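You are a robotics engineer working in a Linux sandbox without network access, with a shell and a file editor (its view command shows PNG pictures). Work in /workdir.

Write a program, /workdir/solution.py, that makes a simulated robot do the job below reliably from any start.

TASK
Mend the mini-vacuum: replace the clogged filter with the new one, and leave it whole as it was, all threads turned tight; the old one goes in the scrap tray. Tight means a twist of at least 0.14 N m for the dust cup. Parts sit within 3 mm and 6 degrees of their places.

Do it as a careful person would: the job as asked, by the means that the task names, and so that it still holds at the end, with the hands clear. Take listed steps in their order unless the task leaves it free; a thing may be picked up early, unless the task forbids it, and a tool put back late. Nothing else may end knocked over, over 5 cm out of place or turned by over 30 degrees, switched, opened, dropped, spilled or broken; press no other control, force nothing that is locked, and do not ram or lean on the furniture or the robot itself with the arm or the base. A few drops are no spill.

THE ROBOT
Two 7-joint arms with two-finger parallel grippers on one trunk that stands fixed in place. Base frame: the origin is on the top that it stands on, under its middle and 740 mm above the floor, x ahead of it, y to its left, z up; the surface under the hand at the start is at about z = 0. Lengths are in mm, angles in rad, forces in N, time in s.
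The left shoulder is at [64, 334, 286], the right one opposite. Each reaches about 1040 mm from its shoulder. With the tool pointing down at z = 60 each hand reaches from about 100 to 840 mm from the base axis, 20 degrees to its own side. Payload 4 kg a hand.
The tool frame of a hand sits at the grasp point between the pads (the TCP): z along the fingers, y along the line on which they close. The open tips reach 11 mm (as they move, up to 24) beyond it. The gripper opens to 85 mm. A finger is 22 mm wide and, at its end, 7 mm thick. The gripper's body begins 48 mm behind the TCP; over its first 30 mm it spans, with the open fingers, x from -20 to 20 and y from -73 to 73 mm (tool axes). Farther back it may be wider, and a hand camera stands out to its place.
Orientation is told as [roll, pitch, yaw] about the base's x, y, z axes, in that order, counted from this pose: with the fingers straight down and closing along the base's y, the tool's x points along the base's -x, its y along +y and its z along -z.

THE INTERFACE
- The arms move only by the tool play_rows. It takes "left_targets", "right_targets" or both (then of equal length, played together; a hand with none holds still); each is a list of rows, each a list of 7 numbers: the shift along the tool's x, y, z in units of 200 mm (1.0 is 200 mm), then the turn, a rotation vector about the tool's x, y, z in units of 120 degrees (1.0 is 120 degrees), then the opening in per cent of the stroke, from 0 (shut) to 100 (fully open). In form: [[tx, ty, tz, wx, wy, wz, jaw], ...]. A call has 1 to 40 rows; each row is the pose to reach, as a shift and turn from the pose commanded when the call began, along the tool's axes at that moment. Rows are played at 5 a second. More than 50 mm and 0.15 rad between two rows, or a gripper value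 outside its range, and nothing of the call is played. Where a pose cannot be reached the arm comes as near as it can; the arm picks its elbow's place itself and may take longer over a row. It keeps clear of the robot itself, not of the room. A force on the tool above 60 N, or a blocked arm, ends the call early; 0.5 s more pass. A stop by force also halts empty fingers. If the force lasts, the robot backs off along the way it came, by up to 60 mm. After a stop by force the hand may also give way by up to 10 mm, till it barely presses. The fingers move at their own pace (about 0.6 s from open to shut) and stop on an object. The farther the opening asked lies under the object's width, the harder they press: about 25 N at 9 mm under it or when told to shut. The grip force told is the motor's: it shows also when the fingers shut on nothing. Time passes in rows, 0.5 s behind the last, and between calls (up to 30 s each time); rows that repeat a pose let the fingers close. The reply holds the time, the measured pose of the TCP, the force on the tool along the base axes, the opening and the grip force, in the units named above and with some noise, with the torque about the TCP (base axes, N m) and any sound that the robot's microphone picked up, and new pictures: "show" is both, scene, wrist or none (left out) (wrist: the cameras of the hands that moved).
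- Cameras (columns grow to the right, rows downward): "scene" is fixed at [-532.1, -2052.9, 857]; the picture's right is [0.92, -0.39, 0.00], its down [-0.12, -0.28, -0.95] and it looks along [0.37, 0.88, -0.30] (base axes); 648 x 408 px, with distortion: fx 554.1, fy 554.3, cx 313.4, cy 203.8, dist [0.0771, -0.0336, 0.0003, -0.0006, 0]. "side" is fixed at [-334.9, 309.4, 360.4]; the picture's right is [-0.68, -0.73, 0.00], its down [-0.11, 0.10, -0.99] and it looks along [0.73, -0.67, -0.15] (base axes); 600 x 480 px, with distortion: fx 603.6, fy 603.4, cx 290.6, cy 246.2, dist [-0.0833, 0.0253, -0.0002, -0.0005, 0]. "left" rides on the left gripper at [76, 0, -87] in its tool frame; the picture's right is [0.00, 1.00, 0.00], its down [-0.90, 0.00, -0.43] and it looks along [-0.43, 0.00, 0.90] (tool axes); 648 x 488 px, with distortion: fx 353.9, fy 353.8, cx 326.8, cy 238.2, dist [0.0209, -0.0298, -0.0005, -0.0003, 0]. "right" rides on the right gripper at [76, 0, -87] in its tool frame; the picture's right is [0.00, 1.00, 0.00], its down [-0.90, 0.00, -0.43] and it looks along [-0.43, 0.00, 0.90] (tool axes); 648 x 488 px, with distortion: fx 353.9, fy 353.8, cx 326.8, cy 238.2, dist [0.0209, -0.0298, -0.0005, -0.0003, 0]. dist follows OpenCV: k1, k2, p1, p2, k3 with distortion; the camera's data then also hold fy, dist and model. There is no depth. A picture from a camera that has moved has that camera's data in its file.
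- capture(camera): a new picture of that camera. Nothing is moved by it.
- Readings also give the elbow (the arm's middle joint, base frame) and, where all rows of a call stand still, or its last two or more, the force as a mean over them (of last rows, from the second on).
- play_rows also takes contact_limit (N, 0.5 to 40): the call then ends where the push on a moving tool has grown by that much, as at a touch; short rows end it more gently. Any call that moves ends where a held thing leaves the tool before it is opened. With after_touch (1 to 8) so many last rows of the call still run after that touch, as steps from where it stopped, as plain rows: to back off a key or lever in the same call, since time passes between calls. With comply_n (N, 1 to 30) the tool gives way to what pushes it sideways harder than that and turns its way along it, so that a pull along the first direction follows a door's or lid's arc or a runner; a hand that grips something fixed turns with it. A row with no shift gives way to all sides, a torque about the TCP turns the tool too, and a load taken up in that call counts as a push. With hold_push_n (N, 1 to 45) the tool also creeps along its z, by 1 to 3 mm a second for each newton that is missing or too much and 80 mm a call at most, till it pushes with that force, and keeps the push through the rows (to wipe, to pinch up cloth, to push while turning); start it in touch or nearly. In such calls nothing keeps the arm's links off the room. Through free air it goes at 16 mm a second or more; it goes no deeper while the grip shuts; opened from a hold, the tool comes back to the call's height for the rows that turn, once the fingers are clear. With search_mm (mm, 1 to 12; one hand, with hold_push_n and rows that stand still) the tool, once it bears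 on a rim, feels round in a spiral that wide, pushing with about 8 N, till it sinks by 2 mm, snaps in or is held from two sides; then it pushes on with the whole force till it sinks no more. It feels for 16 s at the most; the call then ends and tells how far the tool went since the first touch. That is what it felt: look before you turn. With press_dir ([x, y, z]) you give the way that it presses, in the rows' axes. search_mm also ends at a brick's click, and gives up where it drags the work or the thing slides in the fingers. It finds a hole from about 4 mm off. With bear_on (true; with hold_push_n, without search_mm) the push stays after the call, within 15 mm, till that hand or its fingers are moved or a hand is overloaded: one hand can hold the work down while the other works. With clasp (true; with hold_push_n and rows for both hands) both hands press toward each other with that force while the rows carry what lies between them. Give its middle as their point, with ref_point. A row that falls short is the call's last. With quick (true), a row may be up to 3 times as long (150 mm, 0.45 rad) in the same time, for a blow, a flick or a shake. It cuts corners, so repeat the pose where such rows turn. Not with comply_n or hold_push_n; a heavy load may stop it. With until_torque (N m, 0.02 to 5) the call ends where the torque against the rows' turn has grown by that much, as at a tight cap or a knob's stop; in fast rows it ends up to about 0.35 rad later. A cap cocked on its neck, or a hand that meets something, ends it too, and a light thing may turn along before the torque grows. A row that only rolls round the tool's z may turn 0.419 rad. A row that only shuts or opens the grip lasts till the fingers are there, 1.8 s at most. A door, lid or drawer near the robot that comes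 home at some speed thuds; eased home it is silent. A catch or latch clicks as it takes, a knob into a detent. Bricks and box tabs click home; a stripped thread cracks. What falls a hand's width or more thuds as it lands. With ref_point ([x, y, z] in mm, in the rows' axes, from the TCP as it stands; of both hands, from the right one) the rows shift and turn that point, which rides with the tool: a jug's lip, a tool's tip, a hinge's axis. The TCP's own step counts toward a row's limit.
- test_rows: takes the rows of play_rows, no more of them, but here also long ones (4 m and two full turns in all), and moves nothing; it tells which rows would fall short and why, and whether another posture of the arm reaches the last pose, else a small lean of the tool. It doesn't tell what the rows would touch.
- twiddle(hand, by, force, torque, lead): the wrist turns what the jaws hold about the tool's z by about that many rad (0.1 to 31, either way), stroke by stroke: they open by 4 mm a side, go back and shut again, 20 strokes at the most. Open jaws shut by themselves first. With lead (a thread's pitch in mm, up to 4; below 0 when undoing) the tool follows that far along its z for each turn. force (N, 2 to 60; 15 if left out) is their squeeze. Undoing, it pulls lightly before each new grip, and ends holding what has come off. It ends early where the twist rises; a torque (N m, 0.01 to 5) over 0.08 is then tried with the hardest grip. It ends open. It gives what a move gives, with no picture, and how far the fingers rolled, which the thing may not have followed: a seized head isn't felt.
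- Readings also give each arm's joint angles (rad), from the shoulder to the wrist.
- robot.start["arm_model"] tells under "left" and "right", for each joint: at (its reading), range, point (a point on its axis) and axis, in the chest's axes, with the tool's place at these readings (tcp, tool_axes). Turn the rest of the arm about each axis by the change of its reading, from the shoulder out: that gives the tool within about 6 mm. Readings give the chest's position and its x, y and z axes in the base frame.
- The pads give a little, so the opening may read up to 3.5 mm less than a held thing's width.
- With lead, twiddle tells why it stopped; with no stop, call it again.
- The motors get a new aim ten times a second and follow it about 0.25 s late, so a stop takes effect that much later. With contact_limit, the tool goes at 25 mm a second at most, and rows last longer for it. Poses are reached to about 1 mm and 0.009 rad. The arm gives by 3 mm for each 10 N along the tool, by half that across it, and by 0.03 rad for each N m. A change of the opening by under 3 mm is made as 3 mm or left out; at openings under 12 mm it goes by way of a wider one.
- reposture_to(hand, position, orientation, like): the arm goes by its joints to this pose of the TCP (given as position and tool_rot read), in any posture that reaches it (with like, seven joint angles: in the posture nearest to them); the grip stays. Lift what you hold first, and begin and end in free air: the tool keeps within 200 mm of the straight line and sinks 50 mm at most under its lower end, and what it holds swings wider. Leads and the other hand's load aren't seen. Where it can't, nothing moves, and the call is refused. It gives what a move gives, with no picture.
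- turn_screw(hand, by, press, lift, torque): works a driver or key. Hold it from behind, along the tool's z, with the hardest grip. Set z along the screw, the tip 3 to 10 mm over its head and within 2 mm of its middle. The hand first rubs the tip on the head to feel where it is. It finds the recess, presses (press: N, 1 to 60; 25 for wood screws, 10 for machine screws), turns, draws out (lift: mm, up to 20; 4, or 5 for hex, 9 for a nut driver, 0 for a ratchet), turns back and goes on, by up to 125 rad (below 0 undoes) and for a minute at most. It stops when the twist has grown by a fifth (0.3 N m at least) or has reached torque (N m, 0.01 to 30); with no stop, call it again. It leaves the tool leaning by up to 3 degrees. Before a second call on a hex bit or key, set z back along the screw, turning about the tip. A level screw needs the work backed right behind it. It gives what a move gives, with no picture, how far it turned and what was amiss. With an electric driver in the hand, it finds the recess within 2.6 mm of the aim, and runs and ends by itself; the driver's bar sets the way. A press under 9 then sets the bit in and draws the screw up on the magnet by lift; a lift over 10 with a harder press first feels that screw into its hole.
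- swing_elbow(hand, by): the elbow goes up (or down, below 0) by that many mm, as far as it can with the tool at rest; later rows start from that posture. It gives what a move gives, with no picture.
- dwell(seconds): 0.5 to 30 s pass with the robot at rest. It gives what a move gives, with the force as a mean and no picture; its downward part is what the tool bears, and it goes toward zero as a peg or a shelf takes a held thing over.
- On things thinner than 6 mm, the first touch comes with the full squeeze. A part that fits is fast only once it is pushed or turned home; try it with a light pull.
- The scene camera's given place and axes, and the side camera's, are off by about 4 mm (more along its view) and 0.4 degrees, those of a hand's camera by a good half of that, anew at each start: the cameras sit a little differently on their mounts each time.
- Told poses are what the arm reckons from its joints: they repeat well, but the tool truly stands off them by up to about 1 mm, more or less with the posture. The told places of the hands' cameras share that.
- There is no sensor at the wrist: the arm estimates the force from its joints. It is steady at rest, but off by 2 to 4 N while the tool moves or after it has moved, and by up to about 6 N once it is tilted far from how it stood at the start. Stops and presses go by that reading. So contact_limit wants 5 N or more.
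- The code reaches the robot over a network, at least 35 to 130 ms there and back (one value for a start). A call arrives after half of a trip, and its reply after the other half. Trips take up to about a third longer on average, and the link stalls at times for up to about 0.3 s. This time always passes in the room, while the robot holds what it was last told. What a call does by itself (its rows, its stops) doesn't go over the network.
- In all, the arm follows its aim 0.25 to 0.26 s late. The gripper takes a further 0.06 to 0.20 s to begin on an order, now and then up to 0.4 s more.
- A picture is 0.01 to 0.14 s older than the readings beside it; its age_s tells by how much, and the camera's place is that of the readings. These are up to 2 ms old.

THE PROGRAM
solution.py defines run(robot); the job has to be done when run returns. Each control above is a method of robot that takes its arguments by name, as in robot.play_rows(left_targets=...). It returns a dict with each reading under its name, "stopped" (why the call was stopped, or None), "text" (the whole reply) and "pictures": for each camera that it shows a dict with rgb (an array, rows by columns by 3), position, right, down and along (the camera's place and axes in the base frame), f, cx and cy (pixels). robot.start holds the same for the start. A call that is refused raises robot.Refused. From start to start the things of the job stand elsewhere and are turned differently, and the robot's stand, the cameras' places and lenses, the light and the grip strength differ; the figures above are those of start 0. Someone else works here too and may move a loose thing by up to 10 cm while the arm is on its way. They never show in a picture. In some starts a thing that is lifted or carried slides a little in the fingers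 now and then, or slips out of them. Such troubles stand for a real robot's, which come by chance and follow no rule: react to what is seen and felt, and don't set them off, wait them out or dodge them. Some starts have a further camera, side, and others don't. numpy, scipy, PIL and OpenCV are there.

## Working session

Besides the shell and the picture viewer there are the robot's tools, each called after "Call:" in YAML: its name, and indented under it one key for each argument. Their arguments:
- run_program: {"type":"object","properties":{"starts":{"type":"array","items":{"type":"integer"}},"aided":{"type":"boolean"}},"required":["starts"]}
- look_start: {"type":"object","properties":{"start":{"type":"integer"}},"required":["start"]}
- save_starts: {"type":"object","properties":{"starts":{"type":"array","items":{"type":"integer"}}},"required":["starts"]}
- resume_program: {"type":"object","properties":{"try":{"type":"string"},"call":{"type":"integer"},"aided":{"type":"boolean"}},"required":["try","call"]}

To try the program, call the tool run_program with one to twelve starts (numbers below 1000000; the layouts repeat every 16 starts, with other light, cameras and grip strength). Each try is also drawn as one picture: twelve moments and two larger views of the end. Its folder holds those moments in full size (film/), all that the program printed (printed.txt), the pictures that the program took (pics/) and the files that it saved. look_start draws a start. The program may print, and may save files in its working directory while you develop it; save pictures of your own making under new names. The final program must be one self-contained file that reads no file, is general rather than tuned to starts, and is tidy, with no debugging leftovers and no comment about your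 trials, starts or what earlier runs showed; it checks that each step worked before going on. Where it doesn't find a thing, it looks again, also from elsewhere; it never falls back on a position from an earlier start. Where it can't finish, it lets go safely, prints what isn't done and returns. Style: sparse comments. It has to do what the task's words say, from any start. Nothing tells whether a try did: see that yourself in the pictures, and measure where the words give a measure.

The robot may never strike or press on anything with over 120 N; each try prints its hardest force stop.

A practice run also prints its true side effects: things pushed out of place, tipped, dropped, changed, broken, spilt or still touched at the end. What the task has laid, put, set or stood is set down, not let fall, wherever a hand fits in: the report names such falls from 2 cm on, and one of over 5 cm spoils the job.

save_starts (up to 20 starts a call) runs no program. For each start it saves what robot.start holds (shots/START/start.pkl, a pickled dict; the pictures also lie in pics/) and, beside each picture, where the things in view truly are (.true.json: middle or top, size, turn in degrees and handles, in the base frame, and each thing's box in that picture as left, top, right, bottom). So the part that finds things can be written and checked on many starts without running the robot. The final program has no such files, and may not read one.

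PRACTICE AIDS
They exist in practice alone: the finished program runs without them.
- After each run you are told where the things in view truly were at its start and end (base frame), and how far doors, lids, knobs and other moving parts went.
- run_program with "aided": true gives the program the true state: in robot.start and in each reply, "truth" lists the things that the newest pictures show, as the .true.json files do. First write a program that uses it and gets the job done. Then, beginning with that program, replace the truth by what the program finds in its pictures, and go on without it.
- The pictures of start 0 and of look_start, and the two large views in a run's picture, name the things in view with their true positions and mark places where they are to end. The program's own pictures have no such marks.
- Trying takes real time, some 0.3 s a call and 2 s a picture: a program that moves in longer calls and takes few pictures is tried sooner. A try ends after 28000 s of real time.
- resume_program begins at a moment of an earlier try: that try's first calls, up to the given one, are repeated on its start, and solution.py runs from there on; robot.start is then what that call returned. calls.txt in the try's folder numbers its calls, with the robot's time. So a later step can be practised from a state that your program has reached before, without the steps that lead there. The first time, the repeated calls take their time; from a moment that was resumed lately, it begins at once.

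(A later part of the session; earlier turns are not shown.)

```bash
cd /workdir && cat src/sight.py src/dev.py src/exp.py
```

```text
# Hue as log(r/g) and log(b/g) with its leeway, then the range of brightness; the bare table is (0, 0) and 1.
COLOURS = {"white": (-0.03, 0.07, 0.04, 0.3, 9), "pale": (-0.02, 0.05, 0.045, 0.3, 9), "tan": (0.05, -0.05, 0.05, 0.2, 0.95),
           "brown": (0.11, -0.1, 0.15, 0, 0.33), "dark": (-0.05, 0.11, 0.13, 0, 0.52),
           "orange": (0.53, -0.4, 0.22, 0, 9), "blue": (-0.57, 0.6, 0.3, 0, 9), "red": (0.8, 0, 0.3, 0, 9),
           "table": (0, 0, 0.04, 0.4, 9)}


def camera_axes(picture):
    return np.array([picture[key] for key in ("right", "down", "along")], float).T


def table_colour(pictures):
    pixels = np.vstack([cv2.blur(p["rgb"], (3, 3))[:300:4, ::4].reshape(-1, 3) for p in pictures]) + 1.0
    hue = np.log(pixels[:, ::2] / pixels[:, 1:2])
    keep = (abs(hue) < 0.35).all(1) & (pixels[:, 1] > np.percentile(pixels[:, 1], 40))
    for leeway in (0.06, 0.03):
        keep &= (abs(hue - np.median(hue[keep], 0)) < leeway).all(1)
    return np.median(pixels[keep], 0)


def sample(image, pixels):
    flat = pixels.reshape(-1, pixels.shape[-2], 2).astype(np.float32)
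    return cv2.remap(image, flat, None, cv2.INTER_LINEAR).reshape(pixels.shape[:-1] + image.shape[2:])


class View:
    """A picture from a hand's camera, with maps of its edges and colours."""

    def __init__(self, picture, mount, tcp, opening):
        self.picture, self.mount, self.tcp, self.opening, self.maps = picture, mount, tcp, opening, {}
        self.told = camera_axes(picture)
        self.tool = self.told @ mount[1].T
        self.correct(np.zeros(6))

    def correct(self, error):
        """Place the camera by the hand's own reading, corrected by a shift and a turn in the camera's axes."""
        self.eye = self.tcp + self.tool @ self.mount[0] + self.told @ error[:3]
        self.frame = self.told @ Rotation.from_rotvec(error[3:]).as_matrix()

    def project(self, points):
        p = self.picture
        local = (points - self.eye) @ self.frame
        x, y = np.moveaxis(np.clip(local[..., :2] / np.maximum(local[..., 2:], 1), -1.3, 1.3), -1, 0)
        k1, k2, p1, p2, k3 = p["dist"]
        square = x * x + y * y
        gain = 1 + square * (k1 + square * (k2 + square * k3))
        return np.stack([p["f"] * (x * gain + 2 * p1 * x * y + p2 * (square + 2 * x * x)) + p["cx"],
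                         p["fy"] * (y * gain + 2 * p2 * x * y + p1 * (square + 2 * y * y)) + p["cy"]], -1)

    def develop(self, white):
        light = np.log(self.picture["rgb"].astype(np.float32) / white.astype(np.float32) + 0.25)
        grey = light.mean(-1)
        tensor = 0
        for channel, blur in ((grey, 0.9), (1.5 * (light[..., 0] - grey), 1.3), (1.5 * (light[..., 2] - grey), 1.3)):
            dy, dx = np.gradient(cv2.GaussianBlur(channel, (0, 0), blur))
            tensor = tensor + np.dstack([dx * dx - dy * dy, 2 * dx * dy, dx * dx + dy * dy])
        self.edges = tensor[..., :2] / (cv2.dilate(tensor[..., 2], np.ones((5, 5))) + 0.013 ** 2)[..., None]
        smooth = cv2.GaussianBlur(self.picture["rgb"].astype(np.float32), (0, 0), 1.2) / white.astype(np.float32) + 0.01
        self.hue, self.brightness = np.log(smooth[..., ::2] / smooth[..., 1:2]), smooth[..., 1]
        self.clear = self.beside_fingers()

    def beside_fingers(self):
        clear = np.zeros(self.brightness.shape, np.float32)
        clear[3:-40, 3:-3] = 1
        half, tip = self.opening / 2, fingertip(self.opening)
        boxes = [(11.5, (half, half + 9), (tip - 40, tip)), (12, (half + 6, half + 15), (tip - 50, tip - 9)),
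                 (20, (half + 3, half + 26), (tip - 62, tip - 38)), (20, (half / 2 + 6, half / 2 + 48), (-80, tip - 56))]
        for side in (-1, 1):
            for width, ys, zs in boxes:
                corners = np.array([(x, side * y, z) for x in (-width, width) for y in ys for z in zs])
                outline = cv2.convexHull(self.project(self.tcp + corners @ self.tool.T).round().astype(np.int32))
                cv2.fillConvexPoly(clear, outline, 0)
        return cv2.erode(clear, np.ones((3, 3)))

    def colour(self, name):
        if name not in self.maps:
            red, blue, leeway, least, most = COLOURS[name]
            off = np.hypot(self.hue[..., 0] - red, self.hue[..., 1] - blue) / leeway
            lit = np.clip(np.minimum(self.brightness - least + 0.1, most + 0.1 - self.brightness) * 10, 0, 1)
            self.maps[name] = (lit / (1 + off ** 6)).astype(np.float32)
        return self.maps[name]

    def soft_edges(self, blur):
        if blur and blur not in self.maps:
            self.maps[blur] = cv2.GaussianBlur(self.edges, (0, 0), blur) * float(np.hypot(1, blur))
        return self.maps[blur] if blur else self.edges


class Lathe:
    """The look of a round thing. Its profile runs from the middle of the top round the outside; each row gives
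    a ring's radius, height and weight as an edge, then the colour and outline weight of the face after it."""

    def __init__(self, *profile, squash=1.0):
        self.stretch = np.array([1, squash, 1])
        corners = np.array([row[:2] for row in profile], float)
        run = np.diff(corners, axis=0)
        normals = unit(np.c_[-run[:, 1], run[:, 0]])
        rings, outlines, patches = [], [], []
        for i, (radius, height, weight, colour, outline) in enumerate(profile):
            before, after = normals[max(i - 1, 0)], normals[min(i, len(normals) - 1)]
            if weight:
                rings += [(radius, height, angle, weight, *before, *after) for angle in np.arange(-174, 180, 12) * DEG]
            if outline:
                count = int(np.clip(np.linalg.norm(run[i]) / 6, 1, 6))
                outlines += [(*(corners[i] + run[i] * (k + 0.5) / count), side, outline, *after)
                             for k in range(count) for side in (-1, 1)]
            if colour:
                patches += [(*(corners[i] + run[i] * share), angle, list(COLOURS).index(colour), *after)
                            for share in (0.3, 0.75) for angle in np.arange(-160, 180, 40) * DEG]
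        self.rings, self.outlines, self.patches = (np.array(rows, float).T for rows in (rings, outlines, patches))

    def seen_from(self, feet, ups, eye):
        """The eye's place beside each placement, a map into the base frame, and how squarely faces are seen."""
        rise = dot(eye - feet, ups)[:, None]
        toward = eye - feet - rise * ups
        out = np.linalg.norm(toward, axis=1)[:, None] + 1e-6
        frames = np.stack([unit(toward), np.cross(ups, unit(toward)), ups], 1)

        def place(x, y, z):
            return np.stack(np.broadcast_arrays(x, y, z + 0 * out), -1) * self.stretch @ frames

        def facing(r, h, angle, nr, nh):
            return (nr * (out * np.cos(angle) - r) + nh * (rise - h)) / np.hypot(out, rise - h)

        return out, rise, place, facing

    def edges(self, feet, ups, eye):
        """For each placement: points on its edges, their directions and their weights."""
        out, rise, place, facing = self.seen_from(feet, ups, eye)
        r, h, angle, weight, *normals = self.rings
        front = np.maximum(facing(r, h, angle, *normals[:2]), facing(r, h, angle, *normals[2:]))
        rings = (place(r * np.cos(angle), r * np.sin(angle), h), place(-np.sin(angle), np.cos(angle), 0),
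                 weight * np.clip(front * 12, 0, 1))
        r, h, side, weight, nr, nh = self.outlines
        cos = (r - nh / nr * (rise - h)) / out
        sin = side * np.sqrt(np.maximum(1 - cos ** 2, 0))
        outlines = place(r * cos, r * sin, h), place(nh * cos, nh * sin, -nr), weight * (abs(cos) < 0.9)
        points, tangents, weights = (np.hstack(pair) for pair in zip(rings, outlines))
        return feet[:, None] + points, tangents, weights

    def spots(self, feet, ups, eye):
        """For each placement: points on its faces, their colours and their weights."""
        _, _, place, facing = self.seen_from(feet, ups, eye)
        r, h, angle, colour, nr, nh = self.patches
        return (feet[:, None] + place(r * np.cos(angle), r * np.sin(angle), h), colour.astype(int),
                np.clip(facing(r, h, angle, nr, nh) * 3 - 0.2, 0, 1))


class TrayLook:
    """The rim and the inside of the scrap tray, placed by its middle and the direction of its long side."""

    def edges(self, feet, ways, eye):
        steps = np.linspace(-0.85, 0.85, 12)
        rim = np.array([(60 * s, 50 * side, 30, 1, 0, 0) for s in steps for side in (-1, 1)]
                       + [(60 * side, 50 * s, 30, 0, 1, 0) for s in steps for side in (-1, 1)])
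        frames = np.stack([ways, np.cross(UP, ways), 0 * ways + UP], 1)
        return feet[:, None] + rim[:, :3] @ frames, rim[:, 3:] @ frames, np.ones((len(feet), len(rim)))

    def spots(self, feet, ways, eye):
        inside = np.array([(56 * x, 46 * y, 30) for x in np.linspace(-1, 1, 5) for y in np.linspace(-1, 1, 5)])
        frames = np.stack([ways, np.cross(UP, ways), 0 * ways + UP], 1)
        return feet[:, None] + inside @ frames, np.full(25, list(COLOURS).index("red")), np.ones((len(feet), 25))


def in_sight(view, points, pixels, screens):
    """Whether points are free of the fingers and, going by the first placement, of the screening solids."""
    seen = sample(view.clear, pixels)
    if screens:
        rays = points[0, :, None] + unit(view.eye - points[0])[:, None] * np.arange(3, 150, 4)[:, None]
        seen *= np.min([screen(rays) for screen in screens], (0, 2)) > 0
    return seen


def edge_match(view, look, feet, ups, blur, screens):
    """How well the edges of placements agree with a picture, and the share of them that is in sight."""
    points, tangents, weights = look.edges(feet, ups, view.eye)
    pixels = view.project(points)
    dx, dy = np.moveaxis(unit(view.project(points + 0.5 * tangents) - pixels), -1, 0)
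    edge = sample(view.soft_edges(blur), pixels)
    seen = weights * in_sight(view, points, pixels, screens)
    along = edge[..., 0] * (dy * dy - dx * dx) - 2 * edge[..., 1] * dx * dy
    return dot(seen, along) / (seen.sum(1) + 2), seen.sum(1) / weights.sum(1)


def colour_match(view, look, feet, ups, screens=()):
    points, colours, weights = look.spots(feet, ups, view.eye)
    pixels = view.project(points)
    seen = weights * in_sight(view, points, pixels, screens)
    agree = sum(dot(seen[:, colours == c], sample(view.colour(list(COLOURS)[c]), pixels[:, colours == c]))
                for c in set(colours))
    return agree / (seen.sum(1) + 0.5)


def best_views(scores):
    """Of several views, the worst third may have had something in the way."""
    return np.sort(scores, 0)[-((2 * len(scores) + 2) // 3):].mean(0)


def likeness(views, look, feet, ups, blur=0, screens=()):
    """One score for each placement: 0.6 or more for a true match, under 0.4 for chance."""
    scores = []
    for view in views:
        edges, share = edge_match(view, look, feet, ups, blur, screens)
        scores.append((edges + 0.15) * (colour_match(view, look, feet, ups, screens) + 0.3) * np.minimum(share / 0.3, 1))
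    return best_views(scores)


def fit(views, look, foot, up, shifts, turns=(), pivot=None, screens=()):
    """The best placement near a guess, within about these shifts and these turns round a pivot; and its score."""
    ways = np.vstack([np.c_[shifts, np.zeros((len(shifts), 3))]] + [np.r_[0, 0, 0, turn] for turn in turns])
    pivot = foot if pivot is None else pivot
    reach = np.linalg.norm(shifts, axis=1).max() * views[0].picture["f"] / np.linalg.norm(views[0].eye - foot)
    dice, count = np.random.default_rng(1), 100 * len(ways)
    elite, scatter = np.zeros((1, len(ways))), np.eye(len(ways)) * 0.6
    while True:
        parents = elite[(dice.random(count) ** 2 * len(elite)).astype(int)]
        tries = np.vstack([elite, parents + dice.normal(size=parents.shape) @ scatter])
        moves = tries @ ways
        turned = Rotation.from_rotvec(moves[:, 3:])
        feet, ups = pivot + turned.apply(foot - pivot) + moves[:, :3], turned.apply(up)
        gap = reach / count ** (1 / len(ways))
        scores = likeness(views, look, feet, ups, 3 if gap > 6 else 1.5 if gap > 2.5 else 0, screens)
        order = np.argsort(0.02 * dot(tries, tries) - scores)
        if reach < 0.8:
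            return feet[order[0]], ups[order[0]], scores[order[0]]
        elite = tries[order[:count // 16]]
        spread = 0.1 * scatter.T @ scatter + 0.25 * np.cov(elite.T)
        scatter, reach = np.linalg.cholesky(spread).T, reach * 0.55


def across(axis):
    """Two directions square to an axis and to each other."""
    return np.linalg.svd(axis[None])[2][1:]


def search(views, look, feet, ups, middle=0.0, screens=(), free=False):
    """The best of many placements, refined on its level or freely; middle is where along its axis the thing turns."""
    ups = np.broadcast_to(ups, feet.shape)
    batches = np.array_split(np.arange(len(feet)), len(feet) // 4000 + 1)
    hues = np.concatenate([best_views([colour_match(view, look, feet[i], ups[i]) for view in views]) for i in batches])
    keep = np.argsort(-hues)[:4000]
    keep = keep[hues[keep] > 0.25]
    found = [(None, None, 0.0)]
    if len(keep):
        feet, ups = feet[keep], ups[keep]
        scores = likeness(views, look, feet, ups, 1.5)
        for _ in range(3 if free else 8):
            best = np.argmax(scores)
            if scores[best] < 0.4 * found[-1][2] or scores[best] <= 0:
                break
            turns = 0.2 * across(ups[best]) if free else [0.15 * UP] if abs(ups[best, 2]) < 0.9 else []
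            found.append(fit(views, look, feet[best], ups[best], 5 * np.eye(3)[:2 + free], turns,
                             feet[best] + middle * ups[best], screens))
            found.sort(key=lambda placement: placement[2])
            scores[(np.linalg.norm(feet - feet[best], axis=1) < 12) & (ups @ ups[best] > 0.9)] = 0
    return found[-1]


# ---------------- dev shim
import json as _json, time as _time, traceback as _tb, sys as _sys, os as _os
DROPS=False
_f1=lambda v:' '.join(f'{x:.1f}' for x in v); _f2=lambda v:' '.join(f'{x:.2f}' for x in v)
class _Log:
    def __init__(s, robot):
        s._r=robot; s.start=robot.start; s.Refused=robot.Refused; s.n=0; s.shots={}; s.was={}; s.t=0; s.job=None; s.drop=None; s.takes=0
    def __getattr__(s, name):
        f=getattr(s._r,name)
        def g(**kw):
            who=[]; fr=_sys._getframe(1)
            while fr is not None and len(who)<12:
                if fr.f_code.co_name not in('play','move','call','g','w','run','shot','look','<listcomp>','<lambda>','can_follow','<module>','_run') and fr.f_code.co_filename==_sys._getframe(0).f_code.co_filename: who.append(fr.f_code.co_name)
                fr=fr.f_back
            who='<'.join(who[:2])
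            if s.drop and name=='play_rows' and 'right_targets' in kw and s.job.held and s.job.held.name.startswith(s.drop[0][0]) and s.takes>=s.drop[0][1] and who.startswith(s.drop[0][2]):
                rows=kw['right_targets']; k=max(1,int(len(rows)*s.drop[0][3])); s.drop.pop(0); print('INJECTED drop at row',k,'of',len(rows),who)
                f(right_targets=[r[:6]+[r[6] if i<k-1 else 100] for i,r in enumerate(rows[:k+1])]); s.n+=2
                r=f(right_targets=[[0,0,0,0,0,0,rows[0][6]]]*2); r['stopped']='the held thing left the tool' if rows[0][6]==0 else None
                if rows[0][6]: s.job.right.read(r); s.job.lose_held()
            else:
                try: r=f(**kw)
                except s.Refused as e:
                    print(f'REFUSED {name} {who}: {e}'); raise
                s.n+=1
            if name=='capture':
                s.shots[s.n]={'who':who,'truth':r.get('truth'),'cam':kw['camera'],'reply':s.last,'error':list(s.job.eyes.error)}
                ch=[]
                for t in r.get('truth') or []:
                    if 'centre' not in t: continue
                    o=s.was.get(t['name']); s.was[t['name']]=t
                    if o is not None and (np.abs(np.subtract(o['centre'],t['centre'])).max()>1.5 or abs(o['tilt']-t['tilt'])>1) and 'cloth' not in t['name'] and ('nozzle' not in t['name'] or t['tilt']>3):
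                        ch.append(f"{t['name']} {[int(x) for x in t['centre']]} y{t['yaw']:.0f} t{t['tilt']}")
                print(f'{s.n} PIC#{len(s.shots)-1} {who}', '; '.join(ch))
            elif name=='test_rows':
                if 'fall short' in r['text']: print(f"{s.n} test {who}: {r['text'][:200]}")
            else:
                h=kw.get('hand') or ('left' if 'left_targets' in kw else 'right'); s.t=r['t']
                s.last={k:v for k,v in r.items() if k.startswith(('left_','right_'))}
                if name=='twiddle': print('   keys',[k for k in r if not k.startswith(('left_','right_'))])
                extra=[x for x in r['text'].split('\n') if not x.startswith(('left_','right_','chest','t:')) and 'joints allow' not in x]
                print(f"{s.n} t{r['t']:.0f} {h[0].upper()} {'' if name=='play_rows' else name} {who} p[{_f1(r[h+'_position'])}] r[{_f2(r[h+'_tool_rot'])}] F[{_f1(r[h+'_ft_force'])}] o{r[h+'_opening']} ff{r[h+'_finger_force']} q7 {r[h+'_joint angles'][6]:.1f}", *[x.replace('the force on the tool changed by as much as was asked','TOUCH').split('; the commanded pose')[0] for x in extra])
            return r
        return g
_L=None; _scores=[]
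def _spy(owner,name,after):
    f=owner[name] if isinstance(owner,dict) else getattr(owner,name)
    def w(*a,**k):
        n=len(_scores); r=None
        try: r=f(*a,**k); return r
        finally:
            try: after(a,r,_scores[n:])
            except Exception as e: print('   spy',name,repr(e))
    owner.__setitem__(name,w) if isinstance(owner,dict) else setattr(owner,name,w)
def _err(p):
    t=_L.was.get(p.name)
    if p.foot is None: return 'none'
    o=f'{p.place} at[{_f1(p.foot)}]'+(f' ax[{_f2(p.axis)}]' if p.axis[2]<.9999 else '')
    if t is None: return o
    return o+f" err[{_f1(p.foot+p.axis*(50 if p.nozzle else p.height/2)-t['centre'])}] t{t['tilt']}"
_spy(globals(),'fit',lambda a,r,s:_scores.append(r[2]))
_spy(globals(),'search',lambda a,r,s:print('   search',len(a[2]),f'{r[2]:.2f}',r[0] is not None and _f1(r[0])+' | '+_f2(r[1])))
_spy(Eyes,'calibrate',lambda a,r,s:print(f'   calib {r:.2f}',_f1(a[0].error*[1,1,1,57.3,57.3,57.3]),_f1(a[2].foot)))
_spy(Job,'locate',lambda a,r,s:print('   locate',a[1].name,_f2(s),_err(a[1])))
_spy(Job,'find',lambda a,r,s:print('   find',a[1].name,r,_err(a[1])))
_spy(Job,'watch_held',lambda a,r,s:print('   held',a[0].held and a[0].held.name,_f2(s),f'in[{_f1(a[0].in_hand[0])}] slant{slant(a[0].in_hand)/DEG:.1f}',a[0].held and _err(a[0].held)))
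_spy(Job,'sight_seat',lambda a,r,s:print('   seat',_f2(s),r and _f1(r[1]),r and _f1(r[0]-r[1])))
for _n in('insert','slip_over'): _spy(Job,_n,lambda a,r,s:print('   insert',a[0].held and a[0].held.name,r,'off',a[0].held and _f1(a[0].right.pose[:3]+a[0].right.rotation@a[0].in_hand[0]-np.r_[a[-1],a[0].held.seat])))
_spy(Job,'lower',lambda a,r,s:print('   lower',r,'off',_f1(a[0].right.pose[:3]-a[1][:3])))
_spy(Job,'twist',lambda a,r,s:print(f'   twist {a[1]/DEG:.0f} -> {r/DEG:.0f}'))
_spy(Job,'grasp',lambda a,r,s:setattr(_L,'takes',_L.takes+1))
_spy(Job,'__init__',lambda a,r,s:setattr(_L,'job',a[0]))
_run=run
def run(robot):
    global _L
    _L=L=_Log(robot); t0=_time.time(); c0=_time.process_time(); out=_sys.stdout; _sys.stdout=open('log.txt','w',1); err=''
    if DROPS:
        dice=np.random.default_rng(); L.drop=DROPS(dice); print('   plan',L.drop)
    try: _run(L)
    except Exception as e:
        _tb.print_exc(file=_sys.stdout); err=repr(e)[:150]
    _json.dump(L.shots,open('shots.json','w')); _json.dump([x.tolist() for x in L.job.eyes.mount],open('mount.json','w'))
    _sys.stdout.close(); _sys.stdout=out
    said=[x.strip().replace('Trying again: ','')[:70] for x in open('log.txt') if x.startswith(('Try','Not','Done','INJ'))]
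    print(f'calls {L.n} sim {L.t:.0f} real {_time.time()-t0:.0f} cpu {_time.process_time()-c0:.0f}',err,' | '.join(x[:5] if x[:4]=='Done' else x for x in said[-6:]))

def _run(robot):
    job = Job(robot); cup, shroud, sleeve, old, new = job.parts
    job.ready_left(); job.survey(); job.unscrew(); job.arrange((cup, TABLE), (shroud, TABLE))
    job.new = old; dice=np.random.default_rng(); plain=job.slip_over; res=[]
    def off(centre):
        d=1.2*level(dice.uniform(0,6.3))[:2]; z=dice.choice([-1.,1.])
        print('   OFFSET',_f1(d),z,'yaw',f'{job.right.aim[3]:.2f}'); old.height+=z
        try: r=plain(centre+d); res.append('+' if r else '-'); return r
        finally: old.height-=z
    job.slip_over=off
    try:
        for k in range(5):
            job.mishaps=5
            job.arrange((sleeve,TABLE)); job.arrange((old,STAND),(sleeve,STAND))
    finally: print('Not',''.join(res))
```

```bash
cd /workdir && for s in 18; do echo == $s; grep -nE "OFFSET" runs/037_start$s/log.txt | head -20; done; awk '/OFFSET/{c++} c>=1 && c<=2' runs/037_start18/log.txt | cut -c1-190 | head -70
```

```text
== 18
119:   OFFSET -0.9 -0.8 1.0 yaw 3.77
184:   OFFSET -0.4 -1.1 -1.0 yaw 3.67
240:   OFFSET 0.9 -0.8 -1.0 yaw 3.67
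279:   OFFSET -0.4 1.1 -1.0 yaw 3.77
313:   OFFSET -1.0 -0.7 -1.0 yaw 3.77
347:   OFFSET -0.7 -1.0 1.0 yaw 3.77
381:   OFFSET -0.7 -1.0 -1.0 yaw 3.77
416:   OFFSET 0.6 1.1 -1.0 yaw 3.77
450:   OFFSET 0.8 0.9 -1.0 yaw 3.77
507:   OFFSET 1.1 -0.5 1.0 yaw 3.77
541:   OFFSET -1.2 -0.1 -1.0 yaw 3.77
575:   OFFSET -0.6 1.0 -1.0 yaw 3.77
640:   OFFSET -0.4 -1.1 1.0 yaw 3.67
674:   OFFSET -0.6 1.1 -1.0 yaw 3.77
708:   OFFSET -0.6 -1.1 -1.0 yaw 3.77
742:   OFFSET 0.0 -1.2 1.0 yaw 3.77
   OFFSET -0.9 -0.8 1.0 yaw 3.77
106 t186 R  round_out<slip_over p[229.7 -201.8 215.7] r[0.00 0.02 -2.51] F[-0.6 2.4 -0.2] o20.3 ff24.9 q7 0.1
107 t188 R  round_out<slip_over p[229.8 -201.7 208.2] r[0.00 0.02 -2.51] F[0.5 0.0 4.0] o20.8 ff24.8 q7 0.1 stopped in row 7 (right hand): TOUCH
108 t190 R  ease_grip<round_out p[229.7 -201.7 208.2] r[0.00 0.02 -2.51] F[0.5 0.0 3.6] o27.3 ff4.1 q7 0.1
109 t191 R  ease_grip<round_out p[229.7 -201.7 208.1] r[0.00 0.02 -2.51] F[0.5 0.0 3.6] o28.9 ff0.1 q7 0.1
110 t192 R  ease_grip<round_out p[229.7 -201.7 208.1] r[0.00 0.02 -2.51] F[0.6 0.0 3.6] o32.0 ff0.2 q7 0.1
111 t193 R  round_out<slip_over p[230.0 -201.7 206.0] r[0.00 0.01 -2.51] F[2.2 1.4 1.7] o32.0 ff0.0 q7 0.1
112 t194 R  grip<round_out p[230.0 -201.7 206.0] r[0.00 0.01 -2.51] F[2.2 1.3 1.7] o0.0 ff19.7 q7 0.1
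   insert None None off None
Trying again: the foam sleeve slipped out of the fingers.
113 t195 R  grip<recover p[230.0 -201.7 206.0] r[0.00 0.01 -2.51] F[2.2 1.4 1.7] o53.3 ff0.1 q7 0.1
114 t196 R  rise<recover p[230.0 -201.4 240.7] r[0.00 0.02 -2.51] F[1.9 0.1 -0.8] o53.3 ff0.0 q7 0.2
116 t200 R  travel<overview p[212.8 -278.9 379.6] r[0.00 0.00 1.35] F[-0.2 0.2 1.4] o85.3 ff0.1 q7 -1.4
117 PIC#26 overview<rounds foam sleeve [230, -201, 140] y-30 t0
119 t204 R  travel<overview p[309.2 -218.4 379.8] r[-0.00 0.00 2.92] F[1.6 1.5 1.4] o85.3 ff0.0 q7 -0.5
120 PIC#27 overview<rounds 
122 t207 R  travel<overview p[247.3 -123.1 379.9] r[0.00 -0.00 -1.79] F[-0.3 1.1 -0.3] o85.3 ff0.1 q7 0.6
123 PIC#28 overview<rounds 
125 t210 R  travel<overview p[151.8 -182.9 380.0] r[0.00 0.00 -0.22] F[2.1 -1.2 1.1] o85.3 ff0.0 q7 2.2
126 PIC#29 overview<rounds 
   search 39015 0.82 228.8 -348.2 0.0 | 0.07 1.00 0.00
   search 9963 0.00 False
   search 9963 0.00 False
   search 79080 0.13 226.2 -243.7 17.5 | -0.02 -1.00 0.00
   search 20000 0.64 230.2 -200.5 116.3 | 0.01 -0.01 1.00
   find foam sleeve True stand at[230.2 -200.5 118.0] err[0.2 0.5 0.0] t0
128 t224 R  travel<go_above p[230.4 -200.5 241.2] r[-0.01 -0.00 -2.52] F[0.6 0.8 1.5] o53.3 ff0.0 q7 0.4
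129 PIC#30 approach<grasp 
   locate foam sleeve 0.78 stand at[231.7 -200.3 118.0] err[1.7 0.7 0.0] t0
130 t227 R  approach<grasp p[231.6 -200.3 198.2] r[-0.00 -0.00 -2.51] F[1.6 0.7 1.3] o53.3 ff0.1 q7 0.2
131 PIC#31 approach<grasp 
   locate foam sleeve 0.78 stand at[231.3 -200.3 118.0] err[1.3 0.7 0.0] t0
132 t229 R  approach<grasp p[231.4 -200.4 155.6] r[0.00 -0.00 -2.52] F[2.1 -0.5 2.2] o53.3 ff0.0 q7 -0.3
133 t231 R  grip<grasp p[231.6 -200.4 155.7] r[0.00 -0.00 -2.52] F[1.6 -0.5 2.4] o35.1 ff24.9 q7 -0.3
134 t232 R  comes_free<lift p[231.1 -200.4 170.9] r[0.00 -0.00 -2.52] F[1.9 0.1 0.3] o35.1 ff24.7 q7 -0.1
135 t234 R  rise<lift p[230.8 -200.1 240.8] r[0.00 -0.00 -2.51] F[1.3 1.6 1.2] o35.1 ff24.8 q7 0.4
136 PIC#32 watch_held<lift foam sleeve [230, -201, 225] y-31 t0
   held foam sleeve 0.98 0.98 in[0.0 0.2 36.8] slant-0.3 hand at[230.9 -200.6 204.0] err[1.0 0.7 1.0] t0
138 t238 R  travel<go_above p[366.8 -215.6 122.0] r[0.00 0.01 -1.26] F[1.8 -0.1 3.0] o35.1 ff24.8 q7 1.0
139 PIC#33 watch_held<put foam sleeve [366, -216, 106] y41 t1
   held foam sleeve 0.92 0.93 in[-0.0 0.2 36.7] slant-0.7 hand at[367.1 -215.5 85.3] err[0.9 0.7 1.3] t1
140 t242 R  lower<put p[366.5 -216.5 48.5] r[0.00 0.01 -1.26] F[-1.3 1.1 0.7] o35.1 ff24.4 q7 0.8
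141 t244 R  lower<put p[366.8 -216.6 37.5] r[0.00 0.01 -1.26] F[1.4 -1.0 2.8] o35.1 ff24.8 q7 0.8 stopped in row 8 (right hand): TOUCH
   lower True off 0.3 -0.4 0.8
142 t246 R  grip<let_go p[366.8 -216.6 37.5] r[0.00 0.01 -1.26] F[1.5 -0.9 2.4] o53.3 ff0.0 q7 0.8
143 t248 R  rise<let_go p[365.9 -216.4 122.2] r[0.00 0.01 -1.26] F[1.2 0.0 1.3] o53.3 ff0.0 q7 1.0
144 PIC#34 put<advance foam sleeve [366, -217, 22] y41 t0
   locate foam sleeve 1.17 table at[366.4 -216.5 0.0] err[0.4 0.5 0.0] t0
146 t250 R  travel<go_above p[366.7 -216.5 123.6] r[0.00 0.00 -2.09] F[0.9 -2.0 1.8] o53.3 ff0.0 q7 0.4
147 PIC#35 approach<grasp 
   locate foam sleeve 1.20 table at[366.9 -216.7 0.0] err[0.9 0.3 0.0] t0
148 t252 R  approach<grasp p[366.9 -216.7 79.6] r[0.00 0.00 -2.09] F[-0.7 -0.8 2.1] o53.3 ff0.1 q7 0.3
149 PIC#36 approach<grasp 
   locate foam sleeve 1.12 table at[367.1 -216.8 0.0] err[1.1 0.2 0.0] t0
150 t255 R  approach<grasp p[367.0 -217.4 38.0] r[0.00 0.00 -2.09] F[0.6 0.3 2.8] o53.3 ff0.0 q7 0.2
151 t257 R  grip<grasp p[367.1 -217.3 37.9] r[0.00 0.00 -2.09] F[0.6 0.3 2.7] o20.3 ff24.8 q7 0.2
152 t258 R  comes_free<lift p[367.0 -217.1 52.8] r[0.00 0.00 -2.09] F[0.5 0.9 1.0] o20.3 ff24.7 q7 0.2
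153 t260 R  rise<lift p[366.9 -216.6 122.9] r[0.00 -0.00 -2.09] F[2.2 0.0 -0.3] o20.3 ff25.1 q7 0.4
154 PIC#37 watch_held<lift foam sleeve [366, -216, 107] y44 t0
   held foam sleeve 0.83 0.84 in[0.6 0.2 37.0] slant-0.8 hand at[367.2 -216.4 85.9] ax[0.01 0.02 1.00] err[1.5 -0.0 0.9] t0
156 t264 R  travel<go_above p[201.0 -216.7 239.7] r[0.00 0.01 -2.62] F[1.0 -0.8 0.7] o20.3 ff24.1 q7 0.2
157 PIC#38 watch_held<fit_on foam sleeve [201, -217, 220] y15 t0
   held foam sleeve 0.85 0.86 in[1.3 0.2 40.0] slant-1.1 hand at[202.6 -216.2 199.7] err[1.8 1.0 1.7] t0
   locate clogged filter 0.67 stand at[231.1 -200.9 110.0] err[1.1 0.1 0.0] t0
   seat 0.67 231.1 -200.9 0.0 0.0
   OFFSET -0.4 -1.1 -1.0 yaw 3.67
158 t266 R  round_out<slip_over p[229.3 -202.4 217.2] r[0.00 0.02 -2.62] F[0.4 -1.6 1.3] o20.3 ff24.8 q7 0.1
159 t268 R  round_out<slip_over p[228.8 -202.4 212.0] r[0.00 0.02 -2.62] F[2.2 2.4 1.1] o20.3 ff24.7 q7 0.1 stopped in row 6 (right hand): TOUCH
160 t269 R  ease_grip<round_out p[228.7 -202.4 211.9] r[0.00 0.02 -2.62] F[2.1 2.4 0.5] o27.3 ff3.9 q7 0.1
161 t271 R  ease_grip<round_out p[228.7 -202.5 211.8] r[0.00 0.02 -2.62] F[2.2 2.5 0.6] o34.1 ff13.8 q7 0.1
```

```bash
cd /workdir; ls runs | tail -30
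```

```text
031_start13
032_start13
033_start0
033_start118
033_start13
033_start2
033_start7
033_start9
034_start0
034_start11
034_start118
034_start2
034_start4
034_start5
034_start7
034_start9
035_start11
035_start5
035_start9
036_start11
036_start13
036_start2
036_start5
036_start9
037_start0
037_start11
037_start14
037_start18
037_start2
037_start6
```

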